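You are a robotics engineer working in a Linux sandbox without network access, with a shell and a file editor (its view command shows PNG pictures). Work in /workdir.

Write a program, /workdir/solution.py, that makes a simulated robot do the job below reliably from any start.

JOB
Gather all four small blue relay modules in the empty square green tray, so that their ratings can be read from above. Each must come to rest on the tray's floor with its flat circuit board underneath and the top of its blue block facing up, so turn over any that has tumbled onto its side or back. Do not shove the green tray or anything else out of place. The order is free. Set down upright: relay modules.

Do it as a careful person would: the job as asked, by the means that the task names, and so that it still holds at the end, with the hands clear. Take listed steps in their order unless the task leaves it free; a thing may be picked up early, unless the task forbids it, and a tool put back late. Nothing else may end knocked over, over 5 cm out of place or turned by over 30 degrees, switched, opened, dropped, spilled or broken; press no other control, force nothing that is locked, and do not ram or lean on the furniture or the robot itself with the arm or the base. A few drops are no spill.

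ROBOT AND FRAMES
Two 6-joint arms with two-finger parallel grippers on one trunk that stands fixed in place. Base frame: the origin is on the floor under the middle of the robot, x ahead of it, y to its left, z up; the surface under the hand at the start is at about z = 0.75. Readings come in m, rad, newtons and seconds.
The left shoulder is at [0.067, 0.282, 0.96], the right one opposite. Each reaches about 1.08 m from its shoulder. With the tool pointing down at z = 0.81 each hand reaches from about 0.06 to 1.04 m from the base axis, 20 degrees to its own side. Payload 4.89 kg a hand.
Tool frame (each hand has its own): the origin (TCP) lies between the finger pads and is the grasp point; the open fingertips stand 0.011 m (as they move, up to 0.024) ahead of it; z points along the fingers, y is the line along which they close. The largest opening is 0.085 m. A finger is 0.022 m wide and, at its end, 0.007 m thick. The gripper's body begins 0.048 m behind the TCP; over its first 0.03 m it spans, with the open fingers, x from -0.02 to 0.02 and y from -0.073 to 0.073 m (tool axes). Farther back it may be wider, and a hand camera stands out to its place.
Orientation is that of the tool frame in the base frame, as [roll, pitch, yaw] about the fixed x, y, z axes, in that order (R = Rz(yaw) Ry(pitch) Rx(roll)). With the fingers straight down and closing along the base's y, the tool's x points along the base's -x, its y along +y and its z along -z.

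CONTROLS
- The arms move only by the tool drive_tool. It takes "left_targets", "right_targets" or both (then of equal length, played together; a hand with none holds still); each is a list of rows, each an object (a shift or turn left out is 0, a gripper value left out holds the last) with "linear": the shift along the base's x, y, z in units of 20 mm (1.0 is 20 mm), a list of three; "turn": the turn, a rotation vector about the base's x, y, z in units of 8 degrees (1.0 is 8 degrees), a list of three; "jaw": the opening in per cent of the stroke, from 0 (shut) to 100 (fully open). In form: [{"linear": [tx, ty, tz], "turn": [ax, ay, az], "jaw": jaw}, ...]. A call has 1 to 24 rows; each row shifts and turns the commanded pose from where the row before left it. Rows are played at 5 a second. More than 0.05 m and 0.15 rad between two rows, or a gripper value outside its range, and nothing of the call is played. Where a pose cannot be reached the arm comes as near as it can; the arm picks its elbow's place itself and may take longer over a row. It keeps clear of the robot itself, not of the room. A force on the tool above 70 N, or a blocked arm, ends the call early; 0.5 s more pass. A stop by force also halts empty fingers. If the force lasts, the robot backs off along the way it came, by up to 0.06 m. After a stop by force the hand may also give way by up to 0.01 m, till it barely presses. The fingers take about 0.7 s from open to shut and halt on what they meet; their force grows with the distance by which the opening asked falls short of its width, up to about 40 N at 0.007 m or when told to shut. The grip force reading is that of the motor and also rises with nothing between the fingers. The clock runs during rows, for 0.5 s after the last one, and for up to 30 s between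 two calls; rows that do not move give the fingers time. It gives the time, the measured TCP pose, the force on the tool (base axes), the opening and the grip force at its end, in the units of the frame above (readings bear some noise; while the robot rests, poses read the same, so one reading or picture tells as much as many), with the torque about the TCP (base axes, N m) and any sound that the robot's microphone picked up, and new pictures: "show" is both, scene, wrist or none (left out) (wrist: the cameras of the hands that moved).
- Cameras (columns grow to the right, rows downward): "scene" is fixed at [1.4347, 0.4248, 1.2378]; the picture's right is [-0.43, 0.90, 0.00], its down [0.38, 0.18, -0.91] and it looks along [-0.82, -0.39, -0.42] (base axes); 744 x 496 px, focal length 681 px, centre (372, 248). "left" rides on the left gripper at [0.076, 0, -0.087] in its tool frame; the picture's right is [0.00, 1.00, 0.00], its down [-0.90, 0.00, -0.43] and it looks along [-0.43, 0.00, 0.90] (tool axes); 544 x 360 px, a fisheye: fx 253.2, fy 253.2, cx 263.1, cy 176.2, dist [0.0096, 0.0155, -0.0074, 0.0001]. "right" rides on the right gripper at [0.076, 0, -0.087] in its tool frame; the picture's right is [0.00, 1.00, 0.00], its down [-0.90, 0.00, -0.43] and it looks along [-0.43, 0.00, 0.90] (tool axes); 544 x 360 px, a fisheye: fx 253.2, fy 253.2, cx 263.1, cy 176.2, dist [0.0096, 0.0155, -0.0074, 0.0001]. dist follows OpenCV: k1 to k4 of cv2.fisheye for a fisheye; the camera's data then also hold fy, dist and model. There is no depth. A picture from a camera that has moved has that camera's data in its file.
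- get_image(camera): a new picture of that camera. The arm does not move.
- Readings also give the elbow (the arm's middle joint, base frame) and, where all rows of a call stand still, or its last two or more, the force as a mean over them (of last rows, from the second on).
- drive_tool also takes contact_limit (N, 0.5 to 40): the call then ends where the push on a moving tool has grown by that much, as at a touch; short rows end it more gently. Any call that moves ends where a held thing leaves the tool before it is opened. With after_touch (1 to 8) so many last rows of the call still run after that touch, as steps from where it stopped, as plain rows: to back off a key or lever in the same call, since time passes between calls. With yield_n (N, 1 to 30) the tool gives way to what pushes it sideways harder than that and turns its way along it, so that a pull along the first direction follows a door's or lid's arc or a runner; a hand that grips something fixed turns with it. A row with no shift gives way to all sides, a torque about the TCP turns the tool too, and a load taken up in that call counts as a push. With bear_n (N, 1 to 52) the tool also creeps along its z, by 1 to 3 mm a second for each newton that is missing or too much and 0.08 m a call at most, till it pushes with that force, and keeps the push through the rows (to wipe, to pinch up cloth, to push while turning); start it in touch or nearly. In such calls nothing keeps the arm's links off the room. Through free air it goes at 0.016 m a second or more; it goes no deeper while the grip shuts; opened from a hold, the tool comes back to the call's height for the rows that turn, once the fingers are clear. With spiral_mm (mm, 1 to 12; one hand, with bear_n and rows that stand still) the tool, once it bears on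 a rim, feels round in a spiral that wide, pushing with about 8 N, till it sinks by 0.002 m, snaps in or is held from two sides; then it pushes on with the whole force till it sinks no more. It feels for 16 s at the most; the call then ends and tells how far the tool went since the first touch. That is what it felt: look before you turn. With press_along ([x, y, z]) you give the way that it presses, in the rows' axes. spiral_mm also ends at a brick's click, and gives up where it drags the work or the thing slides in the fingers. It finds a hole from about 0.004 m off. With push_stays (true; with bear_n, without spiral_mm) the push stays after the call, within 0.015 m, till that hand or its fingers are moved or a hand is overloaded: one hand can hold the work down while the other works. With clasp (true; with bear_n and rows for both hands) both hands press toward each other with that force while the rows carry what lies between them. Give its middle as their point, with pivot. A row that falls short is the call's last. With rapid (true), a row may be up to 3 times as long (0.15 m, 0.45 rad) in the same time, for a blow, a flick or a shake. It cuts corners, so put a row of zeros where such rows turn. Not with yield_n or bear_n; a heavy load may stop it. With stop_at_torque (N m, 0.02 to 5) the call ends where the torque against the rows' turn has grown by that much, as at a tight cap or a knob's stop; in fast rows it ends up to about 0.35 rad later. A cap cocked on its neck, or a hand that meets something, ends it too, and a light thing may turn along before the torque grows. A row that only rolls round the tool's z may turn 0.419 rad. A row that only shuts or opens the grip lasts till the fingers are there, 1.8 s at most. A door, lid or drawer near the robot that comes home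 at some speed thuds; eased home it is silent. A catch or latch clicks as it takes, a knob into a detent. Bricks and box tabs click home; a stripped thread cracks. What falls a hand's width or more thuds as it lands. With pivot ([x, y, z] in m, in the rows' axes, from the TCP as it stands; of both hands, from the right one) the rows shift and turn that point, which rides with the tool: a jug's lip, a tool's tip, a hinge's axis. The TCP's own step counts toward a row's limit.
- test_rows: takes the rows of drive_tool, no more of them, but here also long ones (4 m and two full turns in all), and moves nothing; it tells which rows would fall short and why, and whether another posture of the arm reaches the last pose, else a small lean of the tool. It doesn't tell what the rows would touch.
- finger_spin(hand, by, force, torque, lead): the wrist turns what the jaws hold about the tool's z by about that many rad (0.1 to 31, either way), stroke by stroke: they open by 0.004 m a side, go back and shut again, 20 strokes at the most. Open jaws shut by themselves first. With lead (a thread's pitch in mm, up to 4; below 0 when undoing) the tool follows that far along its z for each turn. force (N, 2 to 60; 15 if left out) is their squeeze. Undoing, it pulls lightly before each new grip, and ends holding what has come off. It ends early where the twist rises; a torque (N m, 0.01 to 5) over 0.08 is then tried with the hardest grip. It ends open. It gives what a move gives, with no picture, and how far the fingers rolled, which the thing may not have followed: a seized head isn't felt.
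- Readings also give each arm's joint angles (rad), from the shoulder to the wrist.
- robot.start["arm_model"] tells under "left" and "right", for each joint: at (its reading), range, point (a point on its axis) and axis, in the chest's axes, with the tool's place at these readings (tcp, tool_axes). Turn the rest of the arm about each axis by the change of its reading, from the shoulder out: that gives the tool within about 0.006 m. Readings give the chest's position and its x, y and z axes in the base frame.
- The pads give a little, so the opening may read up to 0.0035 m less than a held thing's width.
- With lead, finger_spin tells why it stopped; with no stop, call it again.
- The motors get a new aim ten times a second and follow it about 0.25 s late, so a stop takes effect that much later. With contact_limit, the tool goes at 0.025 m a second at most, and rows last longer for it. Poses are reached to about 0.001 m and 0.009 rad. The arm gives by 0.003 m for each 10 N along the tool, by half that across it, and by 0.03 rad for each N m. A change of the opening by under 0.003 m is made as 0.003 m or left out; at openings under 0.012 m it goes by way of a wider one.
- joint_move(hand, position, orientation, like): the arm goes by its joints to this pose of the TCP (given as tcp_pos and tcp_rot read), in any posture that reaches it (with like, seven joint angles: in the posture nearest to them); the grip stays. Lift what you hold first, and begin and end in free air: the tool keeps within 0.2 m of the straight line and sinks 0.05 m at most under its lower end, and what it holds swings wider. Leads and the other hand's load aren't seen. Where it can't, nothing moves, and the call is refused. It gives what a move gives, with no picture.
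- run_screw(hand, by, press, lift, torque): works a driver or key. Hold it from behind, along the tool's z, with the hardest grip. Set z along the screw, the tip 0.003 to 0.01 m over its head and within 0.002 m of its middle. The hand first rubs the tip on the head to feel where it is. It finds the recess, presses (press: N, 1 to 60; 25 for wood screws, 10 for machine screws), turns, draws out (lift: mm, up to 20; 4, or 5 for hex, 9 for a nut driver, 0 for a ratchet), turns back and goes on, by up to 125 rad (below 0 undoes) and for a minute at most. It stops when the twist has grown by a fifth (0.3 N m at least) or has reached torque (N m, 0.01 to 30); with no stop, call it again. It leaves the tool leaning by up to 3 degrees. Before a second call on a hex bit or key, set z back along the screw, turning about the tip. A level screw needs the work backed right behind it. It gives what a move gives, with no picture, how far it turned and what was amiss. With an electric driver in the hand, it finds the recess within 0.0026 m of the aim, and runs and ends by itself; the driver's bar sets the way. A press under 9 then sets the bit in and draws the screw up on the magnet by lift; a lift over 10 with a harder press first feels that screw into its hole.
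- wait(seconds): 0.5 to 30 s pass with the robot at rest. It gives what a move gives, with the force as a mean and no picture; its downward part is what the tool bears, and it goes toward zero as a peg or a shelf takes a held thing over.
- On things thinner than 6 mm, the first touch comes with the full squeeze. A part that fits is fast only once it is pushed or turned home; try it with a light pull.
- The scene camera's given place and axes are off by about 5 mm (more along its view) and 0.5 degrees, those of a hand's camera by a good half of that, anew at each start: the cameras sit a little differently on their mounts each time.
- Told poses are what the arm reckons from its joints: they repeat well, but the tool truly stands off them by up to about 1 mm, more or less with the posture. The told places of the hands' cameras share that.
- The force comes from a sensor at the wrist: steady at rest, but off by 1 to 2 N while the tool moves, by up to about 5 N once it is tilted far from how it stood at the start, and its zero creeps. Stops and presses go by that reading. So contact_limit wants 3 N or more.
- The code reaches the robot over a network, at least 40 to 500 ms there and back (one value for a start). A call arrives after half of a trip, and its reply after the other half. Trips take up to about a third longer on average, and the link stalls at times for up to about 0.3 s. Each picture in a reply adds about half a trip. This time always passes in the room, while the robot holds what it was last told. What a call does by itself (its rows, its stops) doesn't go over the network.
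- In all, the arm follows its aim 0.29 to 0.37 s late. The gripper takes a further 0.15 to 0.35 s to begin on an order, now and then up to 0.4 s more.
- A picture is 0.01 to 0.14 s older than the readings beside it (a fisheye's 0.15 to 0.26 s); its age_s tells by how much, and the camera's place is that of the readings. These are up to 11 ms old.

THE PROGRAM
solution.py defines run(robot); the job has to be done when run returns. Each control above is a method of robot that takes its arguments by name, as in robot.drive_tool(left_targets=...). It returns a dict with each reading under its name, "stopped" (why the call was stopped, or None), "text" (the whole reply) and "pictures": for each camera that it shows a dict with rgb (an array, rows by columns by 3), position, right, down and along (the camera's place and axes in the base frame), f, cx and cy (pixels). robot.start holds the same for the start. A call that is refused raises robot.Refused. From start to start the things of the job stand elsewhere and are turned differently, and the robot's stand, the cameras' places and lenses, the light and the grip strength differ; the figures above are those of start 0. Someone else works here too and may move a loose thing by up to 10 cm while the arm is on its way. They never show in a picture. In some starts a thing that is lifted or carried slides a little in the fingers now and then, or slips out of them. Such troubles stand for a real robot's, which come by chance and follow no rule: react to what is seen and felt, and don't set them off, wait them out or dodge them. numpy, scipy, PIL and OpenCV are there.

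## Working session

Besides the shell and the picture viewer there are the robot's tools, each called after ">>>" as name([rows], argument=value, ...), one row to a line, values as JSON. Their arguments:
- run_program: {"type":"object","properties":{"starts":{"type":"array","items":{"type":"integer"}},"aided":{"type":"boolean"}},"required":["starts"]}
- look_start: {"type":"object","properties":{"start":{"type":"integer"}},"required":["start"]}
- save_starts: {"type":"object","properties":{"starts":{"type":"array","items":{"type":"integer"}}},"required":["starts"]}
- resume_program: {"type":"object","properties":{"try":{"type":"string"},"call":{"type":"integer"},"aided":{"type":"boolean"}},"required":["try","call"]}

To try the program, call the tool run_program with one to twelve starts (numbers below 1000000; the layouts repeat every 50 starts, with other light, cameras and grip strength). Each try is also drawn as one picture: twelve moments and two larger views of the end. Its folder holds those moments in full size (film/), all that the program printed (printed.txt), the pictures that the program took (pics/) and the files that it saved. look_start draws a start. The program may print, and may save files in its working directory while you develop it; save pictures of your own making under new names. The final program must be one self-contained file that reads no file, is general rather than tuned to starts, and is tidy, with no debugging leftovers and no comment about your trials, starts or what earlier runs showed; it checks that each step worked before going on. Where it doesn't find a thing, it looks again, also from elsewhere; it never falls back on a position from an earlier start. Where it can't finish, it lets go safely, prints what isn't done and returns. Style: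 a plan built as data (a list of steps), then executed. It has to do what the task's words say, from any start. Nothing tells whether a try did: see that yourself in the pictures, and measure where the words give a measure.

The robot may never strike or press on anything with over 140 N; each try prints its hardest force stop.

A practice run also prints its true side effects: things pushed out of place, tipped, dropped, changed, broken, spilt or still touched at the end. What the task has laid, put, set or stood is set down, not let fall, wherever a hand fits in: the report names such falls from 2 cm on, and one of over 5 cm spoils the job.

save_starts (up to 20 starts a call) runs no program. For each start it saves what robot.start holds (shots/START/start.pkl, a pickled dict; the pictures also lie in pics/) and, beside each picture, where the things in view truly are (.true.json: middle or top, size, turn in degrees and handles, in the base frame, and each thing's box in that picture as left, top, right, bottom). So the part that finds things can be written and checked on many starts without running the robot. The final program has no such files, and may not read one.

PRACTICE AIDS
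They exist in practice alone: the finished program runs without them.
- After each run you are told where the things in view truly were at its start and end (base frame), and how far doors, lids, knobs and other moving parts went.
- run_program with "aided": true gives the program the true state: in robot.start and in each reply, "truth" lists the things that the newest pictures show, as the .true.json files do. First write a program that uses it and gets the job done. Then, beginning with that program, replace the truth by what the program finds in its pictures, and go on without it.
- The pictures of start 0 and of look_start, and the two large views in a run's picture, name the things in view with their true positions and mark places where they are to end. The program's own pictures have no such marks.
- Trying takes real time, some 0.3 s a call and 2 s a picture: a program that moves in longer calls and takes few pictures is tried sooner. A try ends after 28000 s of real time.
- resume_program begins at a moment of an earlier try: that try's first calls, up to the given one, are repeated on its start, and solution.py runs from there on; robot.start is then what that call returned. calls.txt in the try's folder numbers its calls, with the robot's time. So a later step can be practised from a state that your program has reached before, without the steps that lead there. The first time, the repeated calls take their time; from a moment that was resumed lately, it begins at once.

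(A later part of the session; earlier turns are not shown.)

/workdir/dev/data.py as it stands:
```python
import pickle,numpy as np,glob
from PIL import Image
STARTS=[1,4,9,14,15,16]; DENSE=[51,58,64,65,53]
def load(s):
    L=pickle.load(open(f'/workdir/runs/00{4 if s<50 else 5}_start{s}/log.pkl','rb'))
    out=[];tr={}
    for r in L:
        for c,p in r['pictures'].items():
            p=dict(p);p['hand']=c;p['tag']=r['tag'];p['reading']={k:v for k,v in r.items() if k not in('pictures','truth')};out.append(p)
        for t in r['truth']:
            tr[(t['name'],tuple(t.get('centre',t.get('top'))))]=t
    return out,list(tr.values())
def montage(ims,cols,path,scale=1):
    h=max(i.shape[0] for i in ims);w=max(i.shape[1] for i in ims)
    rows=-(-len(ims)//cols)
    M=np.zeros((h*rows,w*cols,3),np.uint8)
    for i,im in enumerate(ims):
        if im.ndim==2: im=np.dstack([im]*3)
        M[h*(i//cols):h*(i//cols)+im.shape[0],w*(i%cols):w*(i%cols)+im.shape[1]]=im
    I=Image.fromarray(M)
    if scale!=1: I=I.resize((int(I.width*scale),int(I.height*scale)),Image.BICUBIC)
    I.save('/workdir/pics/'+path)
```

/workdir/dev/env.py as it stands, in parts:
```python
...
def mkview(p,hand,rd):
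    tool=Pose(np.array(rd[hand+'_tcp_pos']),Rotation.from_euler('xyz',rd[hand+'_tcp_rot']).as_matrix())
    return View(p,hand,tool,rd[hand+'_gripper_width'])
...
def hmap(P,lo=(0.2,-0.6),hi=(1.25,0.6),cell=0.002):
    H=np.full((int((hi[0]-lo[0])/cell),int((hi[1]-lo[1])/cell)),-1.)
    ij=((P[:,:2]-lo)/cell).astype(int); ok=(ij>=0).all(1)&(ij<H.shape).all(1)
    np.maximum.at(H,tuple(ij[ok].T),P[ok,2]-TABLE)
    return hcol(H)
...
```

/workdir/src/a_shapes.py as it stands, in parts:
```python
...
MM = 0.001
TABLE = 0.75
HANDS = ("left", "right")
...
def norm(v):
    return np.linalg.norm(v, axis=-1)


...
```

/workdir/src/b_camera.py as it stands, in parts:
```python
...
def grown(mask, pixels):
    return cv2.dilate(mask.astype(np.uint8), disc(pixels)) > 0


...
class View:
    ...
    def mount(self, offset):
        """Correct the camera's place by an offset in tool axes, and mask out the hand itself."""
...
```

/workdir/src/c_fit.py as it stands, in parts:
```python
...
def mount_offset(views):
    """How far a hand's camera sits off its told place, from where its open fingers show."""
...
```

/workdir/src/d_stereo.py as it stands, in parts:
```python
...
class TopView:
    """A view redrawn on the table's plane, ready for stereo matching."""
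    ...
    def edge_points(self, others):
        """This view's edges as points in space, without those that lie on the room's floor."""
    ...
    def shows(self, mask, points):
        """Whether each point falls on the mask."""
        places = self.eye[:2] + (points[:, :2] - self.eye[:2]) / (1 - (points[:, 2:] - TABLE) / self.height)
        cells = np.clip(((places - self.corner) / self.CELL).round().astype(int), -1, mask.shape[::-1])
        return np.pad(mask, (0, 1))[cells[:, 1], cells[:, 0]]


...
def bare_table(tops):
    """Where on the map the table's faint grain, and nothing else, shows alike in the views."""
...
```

>>> run_program(starts=[51,64,15,59,110,66], aided=true)

```text
start 51: the program ran to its end; ended at 65 s after 63 calls; force stops 0; side effects: none; picture: runs/006_start51/film.png
truly, at the start (base frame, m): relay module middle [0.877, -0.283, 0.762], turned -51.0 degrees; pin tray top [0.7, 0.106, 0.752], turned -135.0 degrees; relay module middle [0.64, -0.038, 0.758], turned 155.0 degrees; relay module middle [0.702, 0.264, 0.759], turned 167.0 degrees; relay module middle [0.661, -0.067, 0.759], turned 31.0 degrees; fuse carrier middle [0.673, -0.248, 0.813], turned -135.0 degrees; pulse dial middle [0.639, -0.201, 0.805], turned to -60.0 degrees (shut -120.0, open 120.0); fire button middle [0.663, -0.164, 0.797], slid to -0.0 (shut 0.0, open 0.002); pin tray middle [0.7, 0.106, 0.76], turned -135.0 degrees; driver power plug middle [0.762, -0.162, 0.817], turned -135.0 degrees; auto switch middle [0.688, -0.139, 0.8], turned to 8.0 degrees (shut 8.0, open -8.0); usb cable middle [0.696, -0.389, 0.782]; coil driver middle [0.689, -0.18, 0.781], turned -135.0 degrees; pliers handle middle [0.642, -0.339,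 0.755], turned to 0.0 degrees (shut 0.0, open 30.0); arm switch middle [0.712, -0.115, 0.8], turned to 8.0 degrees (shut 8.0, open -8.0); long-nose pliers middle [0.61, -0.351, 0.755], turned 139.0 degrees
truly, at the end (base frame, m): relay module middle [0.877, -0.283, 0.762], turned -51.0 degrees; pin tray top [0.7, 0.106, 0.752], turned -135.0 degrees; relay module middle [0.64, -0.038, 0.758], turned 155.0 degrees; relay module middle [0.702, 0.264, 0.759], turned 167.0 degrees; relay module middle [0.661, -0.067, 0.759], turned 31.0 degrees; volts dial middle [0.857, 0.0, 0.805], turned to 0.0 degrees (shut -120.0, open 120.0); coil lead middle [0.751, -0.509, 0.818]; sensor wire middle [0.768, -0.392, 0.773]; supply power switch middle [0.892, 0.028, 0.78], turned to 8.0 degrees (shut 8.0, open -8.0); bright copper coil middle [0.757, -0.469, 0.789], turned -11.0 degrees; sensor wire middle [0.764, -0.394, 0.773]; sensor circuit board middle [0.923, 0.103, 0.758], turned -135.0 degrees; soldering iron middle [1.032, 0.107, 0.79], turned -135.0 degrees; front long box flap middle [1.086, -0.393, 0.889], turned to 229.0 degrees (shut 0.0, open 190.0); matt track curve middle [0.859, -0.55, 0.787], turned -135.0 degrees; large steel ball middle [0.977, -0.435, 0.759], turned -135.0 degrees
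truly, parts that move: pulse dial turns from -120 (shut) to 120 (open) degrees: -60 at the start, -60 to -60 on the way, -60 at the end; fire button slides from 0 (shut) to 2 (open) mm: -0 at the start, -0 to -0 on the way, -0 at the end; auto switch turns from 8 (shut) to -8 (open) degrees: 8 at the start, 8 to 8 on the way, 8 at the end; pliers handle turns from 0 (shut) to 30 (open) degrees: 0 at the start, 0 to 0 on the way, 0 at the end; arm switch turns from 8 (shut) to -8 (open) degrees: 8 at the start, 8 to 8 on the way, 8 at the end; volts dial turns from -120 (shut) to 120 (open) degrees: 0 at the start, 0 to 0 on the way, 0 at the end; supply power switch turns from 8 (shut) to -8 (open) degrees: 8 at the start, 8 to 8 on the way, 8 at the end; front long box flap turns from 0 (shut) to 190 (open) degrees: 229 at the start, 229 to 229 on the way, 229 at the end

start 64: the program ran to its end; ended at 47 s after 63 calls; force stops 0; side effects: none; picture: runs/006_start64/film.png
truly, at the start (base frame, m): relay module middle [0.877, -0.283, 0.762], turned -51.0 degrees; pin tray top [0.7, 0.106, 0.752], turned -135.0 degrees; relay module middle [0.642, -0.025, 0.758], turned -139.0 degrees; relay module middle [1.045, 0.324, 0.759], turned -101.0 degrees; relay module middle [0.381, -0.097, 0.759], turned -63.0 degrees; fuse carrier middle [0.673, -0.248, 0.813], turned -135.0 degrees; usb cable middle [0.696, -0.389, 0.782]; pulse dial middle [0.639, -0.201, 0.805], turned to -60.0 degrees (shut -120.0, open 120.0); pliers handle middle [0.642, -0.339, 0.755], turned to 0.0 degrees (shut 0.0, open 30.0); sensor wire middle [0.764, -0.394, 0.773]; driver power plug middle [0.762, -0.162, 0.817], turned -135.0 degrees; sensor wire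 middle [0.768, -0.392, 0.773]; long-nose pliers middle [0.61, -0.351, 0.755], turned 139.0 degrees; two-pin connector middle [0.677, -0.381, 0.752], turned -136.0 degrees; fire button middle [0.663, -0.164, 0.797], slid to -0.0 (shut 0.0, open 0.002); coil lead middle [0.751, -0.509, 0.818]
truly, at the end (base frame, m): relay module middle [0.877, -0.283, 0.762], turned -51.0 degrees; pin tray top [0.7, 0.106, 0.752], turned -135.0 degrees; relay module middle [0.642, -0.025, 0.758], turned -139.0 degrees; relay module middle [1.045, 0.324, 0.759], turned -101.0 degrees; relay module middle [0.381, -0.097, 0.759], turned -63.0 degrees; volts dial middle [0.857, 0.0, 0.805], turned to 0.0 degrees (shut -120.0, open 120.0); coil lead middle [0.751, -0.509, 0.818]; sensor wire middle [0.768, -0.392, 0.773]; bright copper coil middle [0.757, -0.469, 0.789], turned -11.0 degrees; sensor wire middle [0.764, -0.394, 0.773]; supply power switch middle [0.892, 0.028, 0.78], turned to 8.0 degrees (shut 8.0, open -8.0); sensor circuit board middle [0.923, 0.103, 0.758], turned -135.0 degrees; soldering iron middle [1.032, 0.107, 0.79], turned -135.0 degrees; front long box flap middle [1.086, -0.393, 0.889], turned to 229.0 degrees (shut 0.0, open 190.0); matt track curve middle [0.859, -0.55, 0.787], turned -135.0 degrees; large steel ball middle [0.977, -0.435, 0.759], turned -135.0 degrees
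truly, parts that move: pulse dial turns from -120 (shut) to 120 (open) degrees: -60 at the start, -60 to -60 on the way, -60 at the end; pliers handle turns from 0 (shut) to 30 (open) degrees: 0 at the start, 0 to 0 on the way, 0 at the end; fire button slides from 0 (shut) to 2 (open) mm: -0 at the start, -0 to -0 on the way, -0 at the end; auto switch turns from 8 (shut) to -8 (open) degrees: 8 at the start, 8 to 8 on the way, 8 at the end; arm switch turns from 8 (shut) to -8 (open) degrees: 8 at the start, 8 to 8 on the way, 8 at the end; volts dial turns from -120 (shut) to 120 (open) degrees: 0 at the start, 0 to 0 on the way, 0 at the end; supply power switch turns from 8 (shut) to -8 (open) degrees: 8 at the start, 8 to 8 on the way, 8 at the end; front long box flap turns from 0 (shut) to 190 (open) degrees: 229 at the start, 229 to 229 on the way, 229 at the end

start 15: the program ran to its end; ended at 57 s after 63 calls; force stops 0; side effects: none; picture: runs/006_start15/film.png
truly, at the start (base frame, m): relay module middle [0.806, -0.212, 0.762], turned -51.0 degrees; pin tray top [0.629, 0.177, 0.752], turned -135.0 degrees; relay module middle [0.571, 0.046, 0.758], turned -139.0 degrees; relay module middle [0.779, 0.114, 0.759], turned -38.0 degrees; relay module middle [0.309, -0.025, 0.759], turned -19.0 degrees; steel ball middle [0.478, -0.579, 0.798], turned -135.0 degrees; taped coil middle [0.482, -0.555, 0.789], turned -98.0 degrees; sensor wire middle [0.545, -0.588, 0.791]; sensor wire middle [0.546, -0.576, 0.792]; speckled track curve middle [0.518, -0.689, 0.787], turned -135.0 degrees; jumper wire middle [0.621, -0.569, 0.796]; jumper wire middle [0.633, -0.587, 0.799]; jumper wire middle [0.636, -0.575, 0.791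]; pin tray middle [0.629, 0.177, 0.76], turned -135.0 degrees; controller board middle [0.603, -0.548, 0.757], turned 5.0 degrees; charcoal track curve middle [0.56, -0.436, 0.783], turned -135.0 degrees
truly, at the end (base frame, m): relay module middle [0.806, -0.212, 0.762], turned -51.0 degrees; pin tray top [0.629, 0.177, 0.752], turned -135.0 degrees; relay module middle [0.571, 0.046, 0.758], turned -139.0 degrees; relay module middle [0.779, 0.114, 0.759], turned -38.0 degrees; relay module middle [0.309, -0.025, 0.759], turned -19.0 degrees; front long box flap middle [1.015, -0.323, 0.889], turned to 229.0 degrees (shut 0.0, open 190.0); volts dial middle [0.786, 0.071, 0.805], turned to 0.0 degrees (shut -120.0, open 120.0); bench power supply middle [0.841, 0.022, 0.812], turned -135.0 degrees; supply power switch middle [0.822, 0.099, 0.78], turned to 8.0 degrees (shut 8.0, open -8.0); soldering iron middle [0.961, 0.178, 0.79], turned -135.0 degrees; matt track curve middle [0.788, -0.48, 0.787], turned -135.0 degrees; brass ball middle [0.898, 0.106, 0.759], turned -135.0 degrees; sensor circuit board middle [0.852, 0.173, 0.758], turned -135.0 degrees; spare steel ball middle [0.919, 0.127, 0.759], turned -135.0 degrees; large steel ball middle [0.906, -0.364, 0.759], turned -135.0 degrees; ball tray middle [0.919, 0.106, 0.76], turned -135.0 degrees
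truly, parts that move: pulse dial turns from -120 (shut) to 120 (open) degrees: -60 at the start, -60 to -60 on the way, -60 at the end; fire button slides from 0 (shut) to 2 (open) mm: -0 at the start, -0 to -0 on the way, -0 at the end; auto switch turns from 8 (shut) to -8 (open) degrees: 8 at the start, 8 to 8 on the way, 8 at the end; arm switch turns from 8 (shut) to -8 (open) degrees: 8 at the start, 8 to 8 on the way, 8 at the end; pliers handle turns from 0 (shut) to 30 (open) degrees: 0 at the start, 0 to 0 on the way, 0 at the end; volts dial turns from -120 (shut) to 120 (open) degrees: 0 at the start, 0 to 0 on the way, 0 at the end; supply power switch turns from 8 (shut) to -8 (open) degrees: 8 at the start, 8 to 8 on the way, 8 at the end; front long box flap turns from 0 (shut) to 190 (open) degrees: 229 at the start, 229 to 229 on the way, 229 at the end

start 59: the program ran to its end; ended at 74 s after 63 calls; force stops 0; side effects: none; picture: runs/006_start59/film.png
truly, at the start (base frame, m): relay module middle [0.877, -0.283, 0.762], turned -51.0 degrees; pin tray top [0.7, 0.106, 0.752], turned -135.0 degrees; relay module middle [0.649, -0.009, 0.758], turned 161.0 degrees; relay module middle [0.757, 0.002, 0.759], turned 95.0 degrees; relay module middle [0.493, -0.142, 0.759], turned 109.0 degrees; fuse carrier middle [0.673, -0.248, 0.813], turned -135.0 degrees; pulse dial middle [0.639, -0.201, 0.805], turned to -60.0 degrees (shut -120.0, open 120.0); pin tray middle [0.7, 0.106, 0.76], turned -135.0 degrees; long-nose pliers middle [0.61, -0.351, 0.755], turned 139.0 degrees; coil lead middle [0.525, -0.415, 0.754]; usb cable middle [0.696, -0.389, 0.782]; coil lead middle [0.513, -0.408, 0.752]; pliers handle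 middle [0.642, -0.339, 0.755], turned to 0.0 degrees (shut 0.0, open 30.0); sensor wire middle [0.504, -0.428, 0.755]; sensor wire middle [0.496, -0.428, 0.754]; charcoal track curve middle [0.631, -0.507, 0.783], turned -135.0 degrees
truly, at the end (base frame, m): relay module middle [0.877, -0.283, 0.762], turned -51.0 degrees; pin tray top [0.7, 0.106, 0.752], turned -135.0 degrees; relay module middle [0.649, -0.009, 0.758], turned 161.0 degrees; relay module middle [0.757, 0.002, 0.759], turned 95.0 degrees; relay module middle [0.493, -0.142, 0.759], turned 109.0 degrees; volts dial middle [0.857, 0.0, 0.805], turned to 0.0 degrees (shut -120.0, open 120.0); coil lead middle [0.751, -0.509, 0.818]; sensor wire middle [0.768, -0.392, 0.773]; supply power switch middle [0.892, 0.028, 0.78], turned to 8.0 degrees (shut 8.0, open -8.0); bright copper coil middle [0.757, -0.469, 0.789], turned -11.0 degrees; sensor wire middle [0.764, -0.394, 0.773]; sensor circuit board middle [0.923, 0.103, 0.758], turned -135.0 degrees; soldering iron middle [1.032, 0.107, 0.79], turned -135.0 degrees; front long box flap middle [1.086, -0.393, 0.889], turned to 229.0 degrees (shut 0.0, open 190.0); matt track curve middle [0.859, -0.55, 0.787], turned -135.0 degrees; large steel ball middle [0.977, -0.435, 0.759], turned -135.0 degrees
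truly, parts that move: pulse dial turns from -120 (shut) to 120 (open) degrees: -60 at the start, -60 to -60 on the way, -60 at the end; pliers handle turns from 0 (shut) to 30 (open) degrees: 0 at the start, 0 to 0 on the way, 0 at the end; fire button slides from 0 (shut) to 2 (open) mm: -0 at the start, -0 to -0 on the way, -0 at the end; auto switch turns from 8 (shut) to -8 (open) degrees: 8 at the start, 8 to 8 on the way, 8 at the end; arm switch turns from 8 (shut) to -8 (open) degrees: 8 at the start, 8 to 8 on the way, 8 at the end; volts dial turns from -120 (shut) to 120 (open) degrees: 0 at the start, 0 to 0 on the way, 0 at the end; supply power switch turns from 8 (shut) to -8 (open) degrees: 8 at the start, 8 to 8 on the way, 8 at the end; front long box flap turns from 0 (shut) to 190 (open) degrees: 229 at the start, 229 to 229 on the way, 229 at the end

start 110: the program ran to its end; ended at 41 s after 63 calls; force stops 0; side effects: none; picture: runs/006_start110/film.png
truly, at the start (base frame, m): relay module middle [0.876, -0.212, 0.762], turned -51.0 degrees; pin tray top [0.7, 0.177, 0.752], turned -135.0 degrees; relay module middle [0.642, 0.046, 0.758], turned -139.0 degrees; relay module middle [0.984, 0.349, 0.759], turned 52.0 degrees; relay module middle [0.565, -0.059, 0.759], turned 57.0 degrees; steel ball middle [0.549, -0.579, 0.798], turned -135.0 degrees; taped coil middle [0.552, -0.555, 0.789], turned -98.0 degrees; speckled track curve middle [0.589, -0.689, 0.787], turned -135.0 degrees; pin tray middle [0.7, 0.177, 0.76], turned -135.0 degrees; jumper wire middle [0.692, -0.569, 0.796]; sensor wire middle [0.496, -0.358, 0.754]; charcoal track curve middle [0.631, -0.436, 0.783], turned -135.0 degrees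; sensor wire middle [0.504, -0.358, 0.755]; jumper wire middle [0.704, -0.587, 0.799]; jumper wire middle [0.707, -0.575, 0.791]; controller board middle [0.674, -0.548, 0.757], turned 5.0 degrees
truly, at the end (base frame, m): relay module middle [0.876, -0.212, 0.762], turned -51.0 degrees; pin tray top [0.7, 0.177, 0.752], turned -135.0 degrees; relay module middle [0.642, 0.046, 0.758], turned -139.0 degrees; relay module middle [0.984, 0.349, 0.759], turned 52.0 degrees; relay module middle [0.565, -0.059, 0.759], turned 57.0 degrees; volts dial middle [0.857, 0.071, 0.805], turned to 0.0 degrees (shut -120.0, open 120.0); coil lead middle [0.751, -0.438, 0.818]; supply power switch middle [0.892, 0.099, 0.78], turned to 8.0 degrees (shut 8.0, open -8.0); bench power supply middle [0.911, 0.022, 0.812], turned -135.0 degrees; matt track curve middle [0.859, -0.48, 0.787], turned -135.0 degrees; bright copper coil middle [0.757, -0.399, 0.789], turned -11.0 degrees; banana plug middle [0.835, 0.059, 0.77], turned -135.0 degrees; banana plug middle [0.821, 0.046, 0.77], turned -135.0 degrees; sensor wire middle [0.764, -0.47, 0.779]; sensor wire middle [0.762, -0.469, 0.78]; sensor circuit board middle [0.923, 0.173, 0.758], turned -135.0 degrees
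truly, parts that move: pulse dial turns from -120 (shut) to 120 (open) degrees: -60 at the start, -60 to -60 on the way, -60 at the end; fire button slides from 0 (shut) to 2 (open) mm: -0 at the start, -0 to -0 on the way, -0 at the end; auto switch turns from 8 (shut) to -8 (open) degrees: 8 at the start, 8 to 8 on the way, 8 at the end; arm switch turns from 8 (shut) to -8 (open) degrees: 8 at the start, 8 to 8 on the way, 8 at the end; pliers handle turns from 0 (shut) to 30 (open) degrees: 0 at the start, 0 to 0 on the way, 0 at the end; volts dial turns from -120 (shut) to 120 (open) degrees: 0 at the start, 0 to 0 on the way, 0 at the end; supply power switch turns from 8 (shut) to -8 (open) degrees: 8 at the start, 8 to 8 on the way, 8 at the end; front long box flap turns from 0 (shut) to 190 (open) degrees: 229 at the start, 229 to 229 on the way, 229 at the end

start 66: the program ran to its end; ended at 43 s after 63 calls; force stops 0; side effects: none; picture: runs/006_start66/film.png
truly, at the start (base frame, m): relay module middle [0.806, -0.212, 0.762], turned -51.0 degrees; pin tray top [0.629, 0.177, 0.752], turned -135.0 degrees; relay module middle [0.571, 0.046, 0.758], turned -139.0 degrees; relay module middle [0.626, 0.059, 0.759], turned 33.0 degrees; relay module middle [0.544, 0.214, 0.759], turned 112.0 degrees; fuse carrier middle [0.602, -0.177, 0.813], turned -135.0 degrees; pulse dial middle [0.569, -0.13, 0.805], turned to -60.0 degrees (shut -120.0, open 120.0); fire button middle [0.593, -0.093, 0.797], slid to -0.0 (shut 0.0, open 0.002); auto switch middle [0.617, -0.068, 0.8], turned to 8.0 degrees (shut 8.0, open -8.0); driver power plug middle [0.691, -0.091, 0.817], turned -135.0 degrees; coil driver middle [0.619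, -0.11, 0.781], turned -135.0 degrees; arm switch middle [0.641, -0.044, 0.8], turned to 8.0 degrees (shut 8.0, open -8.0); pliers handle middle [0.572, -0.268, 0.755], turned to 0.0 degrees (shut 0.0, open 30.0); usb cable middle [0.625, -0.319, 0.782]; long-nose pliers middle [0.54, -0.28, 0.755], turned 139.0 degrees; pin tray middle [0.629, 0.177, 0.76], turned -135.0 degrees
truly, at the end (base frame, m): relay module middle [0.806, -0.212, 0.762], turned -51.0 degrees; pin tray top [0.629, 0.177, 0.752], turned -135.0 degrees; relay module middle [0.571, 0.046, 0.758], turned -139.0 degrees; relay module middle [0.626, 0.059, 0.759], turned 33.0 degrees; relay module middle [0.544, 0.214, 0.759], turned 112.0 degrees; front long box flap middle [1.015, -0.323, 0.889], turned to 229.0 degrees (shut 0.0, open 190.0); volts dial middle [0.786, 0.071, 0.805], turned to 0.0 degrees (shut -120.0, open 120.0); bench power supply middle [0.841, 0.022, 0.812], turned -135.0 degrees; supply power switch middle [0.822, 0.099, 0.78], turned to 8.0 degrees (shut 8.0, open -8.0); soldering iron middle [0.961, 0.178, 0.79], turned -135.0 degrees; matt track curve middle [0.788, -0.48, 0.787], turned -135.0 degrees; brass ball middle [0.898, 0.106, 0.759], turned -135.0 degrees; sensor circuit board middle [0.852, 0.173, 0.758], turned -135.0 degrees; spare steel ball middle [0.919, 0.127, 0.759], turned -135.0 degrees; large steel ball middle [0.906, -0.364, 0.759], turned -135.0 degrees; ball tray middle [0.919, 0.106, 0.76], turned -135.0 degrees
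truly, parts that move: pulse dial turns from -120 (shut) to 120 (open) degrees: -60 at the start, -60 to -60 on the way, -60 at the end; fire button slides from 0 (shut) to 2 (open) mm: -0 at the start, -0 to -0 on the way, -0 at the end; auto switch turns from 8 (shut) to -8 (open) degrees: 8 at the start, 8 to 8 on the way, 8 at the end; arm switch turns from 8 (shut) to -8 (open) degrees: 8 at the start, 8 to 8 on the way, 8 at the end; pliers handle turns from 0 (shut) to 30 (open) degrees: 0 at the start, 0 to 0 on the way, 0 at the end; volts dial turns from -120 (shut) to 120 (open) degrees: 0 at the start, 0 to 0 on the way, 0 at the end; supply power switch turns from 8 (shut) to -8 (open) degrees: 8 at the start, 8 to 8 on the way, 8 at the end; front long box flap turns from 0 (shut) to 190 (open) degrees: 229 at the start, 229 to 229 on the way, 229 at the end
```

```bash
cd /workdir/dev && head -8 ../runs/006_start15/notes.txt; tail -3 ../runs/006_start15/notes.txt; cat >> env.py <<'E'
def rlog(run): return pickle.load(open(glob.glob(f'/workdir/runs/{run}')[-1]+'/log.pkl','rb'))
def rviews(run,nsurvey=42):
    V=[];tr={}
    for i,(n,k,r) in enumerate(rlog(run)):
        if 'left_tcp_pos' in r: last=r
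        for t in r.get('truth') or []: tr[(t['name'],tuple(t.get('centre',t.get('top'))))]=t
        if n=='get_image':
            v=mkview(r['pictures'][k['camera']],k['camera'],last); v.call=i; v.truth=r.get('truth'); V.append(v)
    for h in HANDS:
        off=mount_offset([v for v in V[:nsurvey] if v.hand==h])
        for v in V:
            if v.hand==h: v.mount(off)
    return V,list(tr.values())
E
cat > t5.py <<'E'
from env import *
for s in map(int,sys.argv[1:]):
    V,tr=rviews(f'006_start{s}'); t=time.time()
    tops=[TopView(v) for v in V]
    L,C=bare_table(tops)
    clouds = [top.edge_points(sorted(tops, key=lambda other: norm(other.eye - top.eye))[1:5]) for top in tops]
    points = np.vstack(clouds)
    support = sum(np.isfinite(cKDTree(cloud).query(points, distance_upper_bound=3 * MM)[0]) for cloud in clouds)
    in_view = sum(top.shows(top.valid, points) for top in tops)
    on_edge = sum(top.shows(grown(top.edges, 2), points) for top in tops)
    pickle.dump((points,support,in_view,on_edge,L,C,tr),open(f'/tmp/st{s}.pkl','wb')); print(time.time()-t)
E
rm cloud*.npy; (OMP_NUM_THREADS=1 python t5.py 51 64 15 &  OMP_NUM_THREADS=1 python t5.py 59 110 66; wait)
cat > t5b.py <<'E'
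from env import *
ims=[]
for s in (51,15):
    P,sup,iv,oe,L,C,tr=pickle.load(open(f'/tmp/st{s}.pkl','rb'))
    for k in (0.0,0.4,0.55):
        Q=P[(sup>=2)&(oe>=k*iv)&(P[:,2]>TABLE+0.006)]
        Q=Q[cKDTree(Q).query_ball_point(Q, 6 * MM, return_length=True) >= 10]
        ims.append(hmap(Q,(0.3,-0.5),(1.2,0.5)))
montage(ims,3,'a.png',1.1)
E
python t5b.py
```

```text
left [0.44  0.495 0.98 ] [ 0.6  0.3 -0.2] 0.20 None
right [ 0.44  -0.045  0.98 ] [-0.6 -0.3  0.5] 0.29 None
left [0.51  0.445 0.98 ] [ 0.5  0.1 -0.3] 0.18 None
right [ 0.51  -0.095  0.98 ] [-0.3 -0.2 -0.4] 0.25 None
left [0.58  0.495 0.98 ] [ 0.6 -0.1 -0.7] 0.26 None
right [ 0.58  -0.045  0.98 ] [-0.2 -0.1  0.1] 0.35 None
left [0.65  0.445 0.98 ] [-0.2  0.   0. ] 0.26 None
right [ 0.65  -0.095  0.98 ] [ 0.  -0.6  0.3] 0.35 None
left [0.86  0.135 0.98 ] [ 0.   0.3 -0.1] 0.31 None
right [ 0.86  -0.405  0.98 ] [ 0.5  0.4 -0.1] 0.48 None
cpu 1
36.754000425338745
38.954792976379395
38.655181646347046
36.24330997467041
40.55963921546936
41.241565465927124
```

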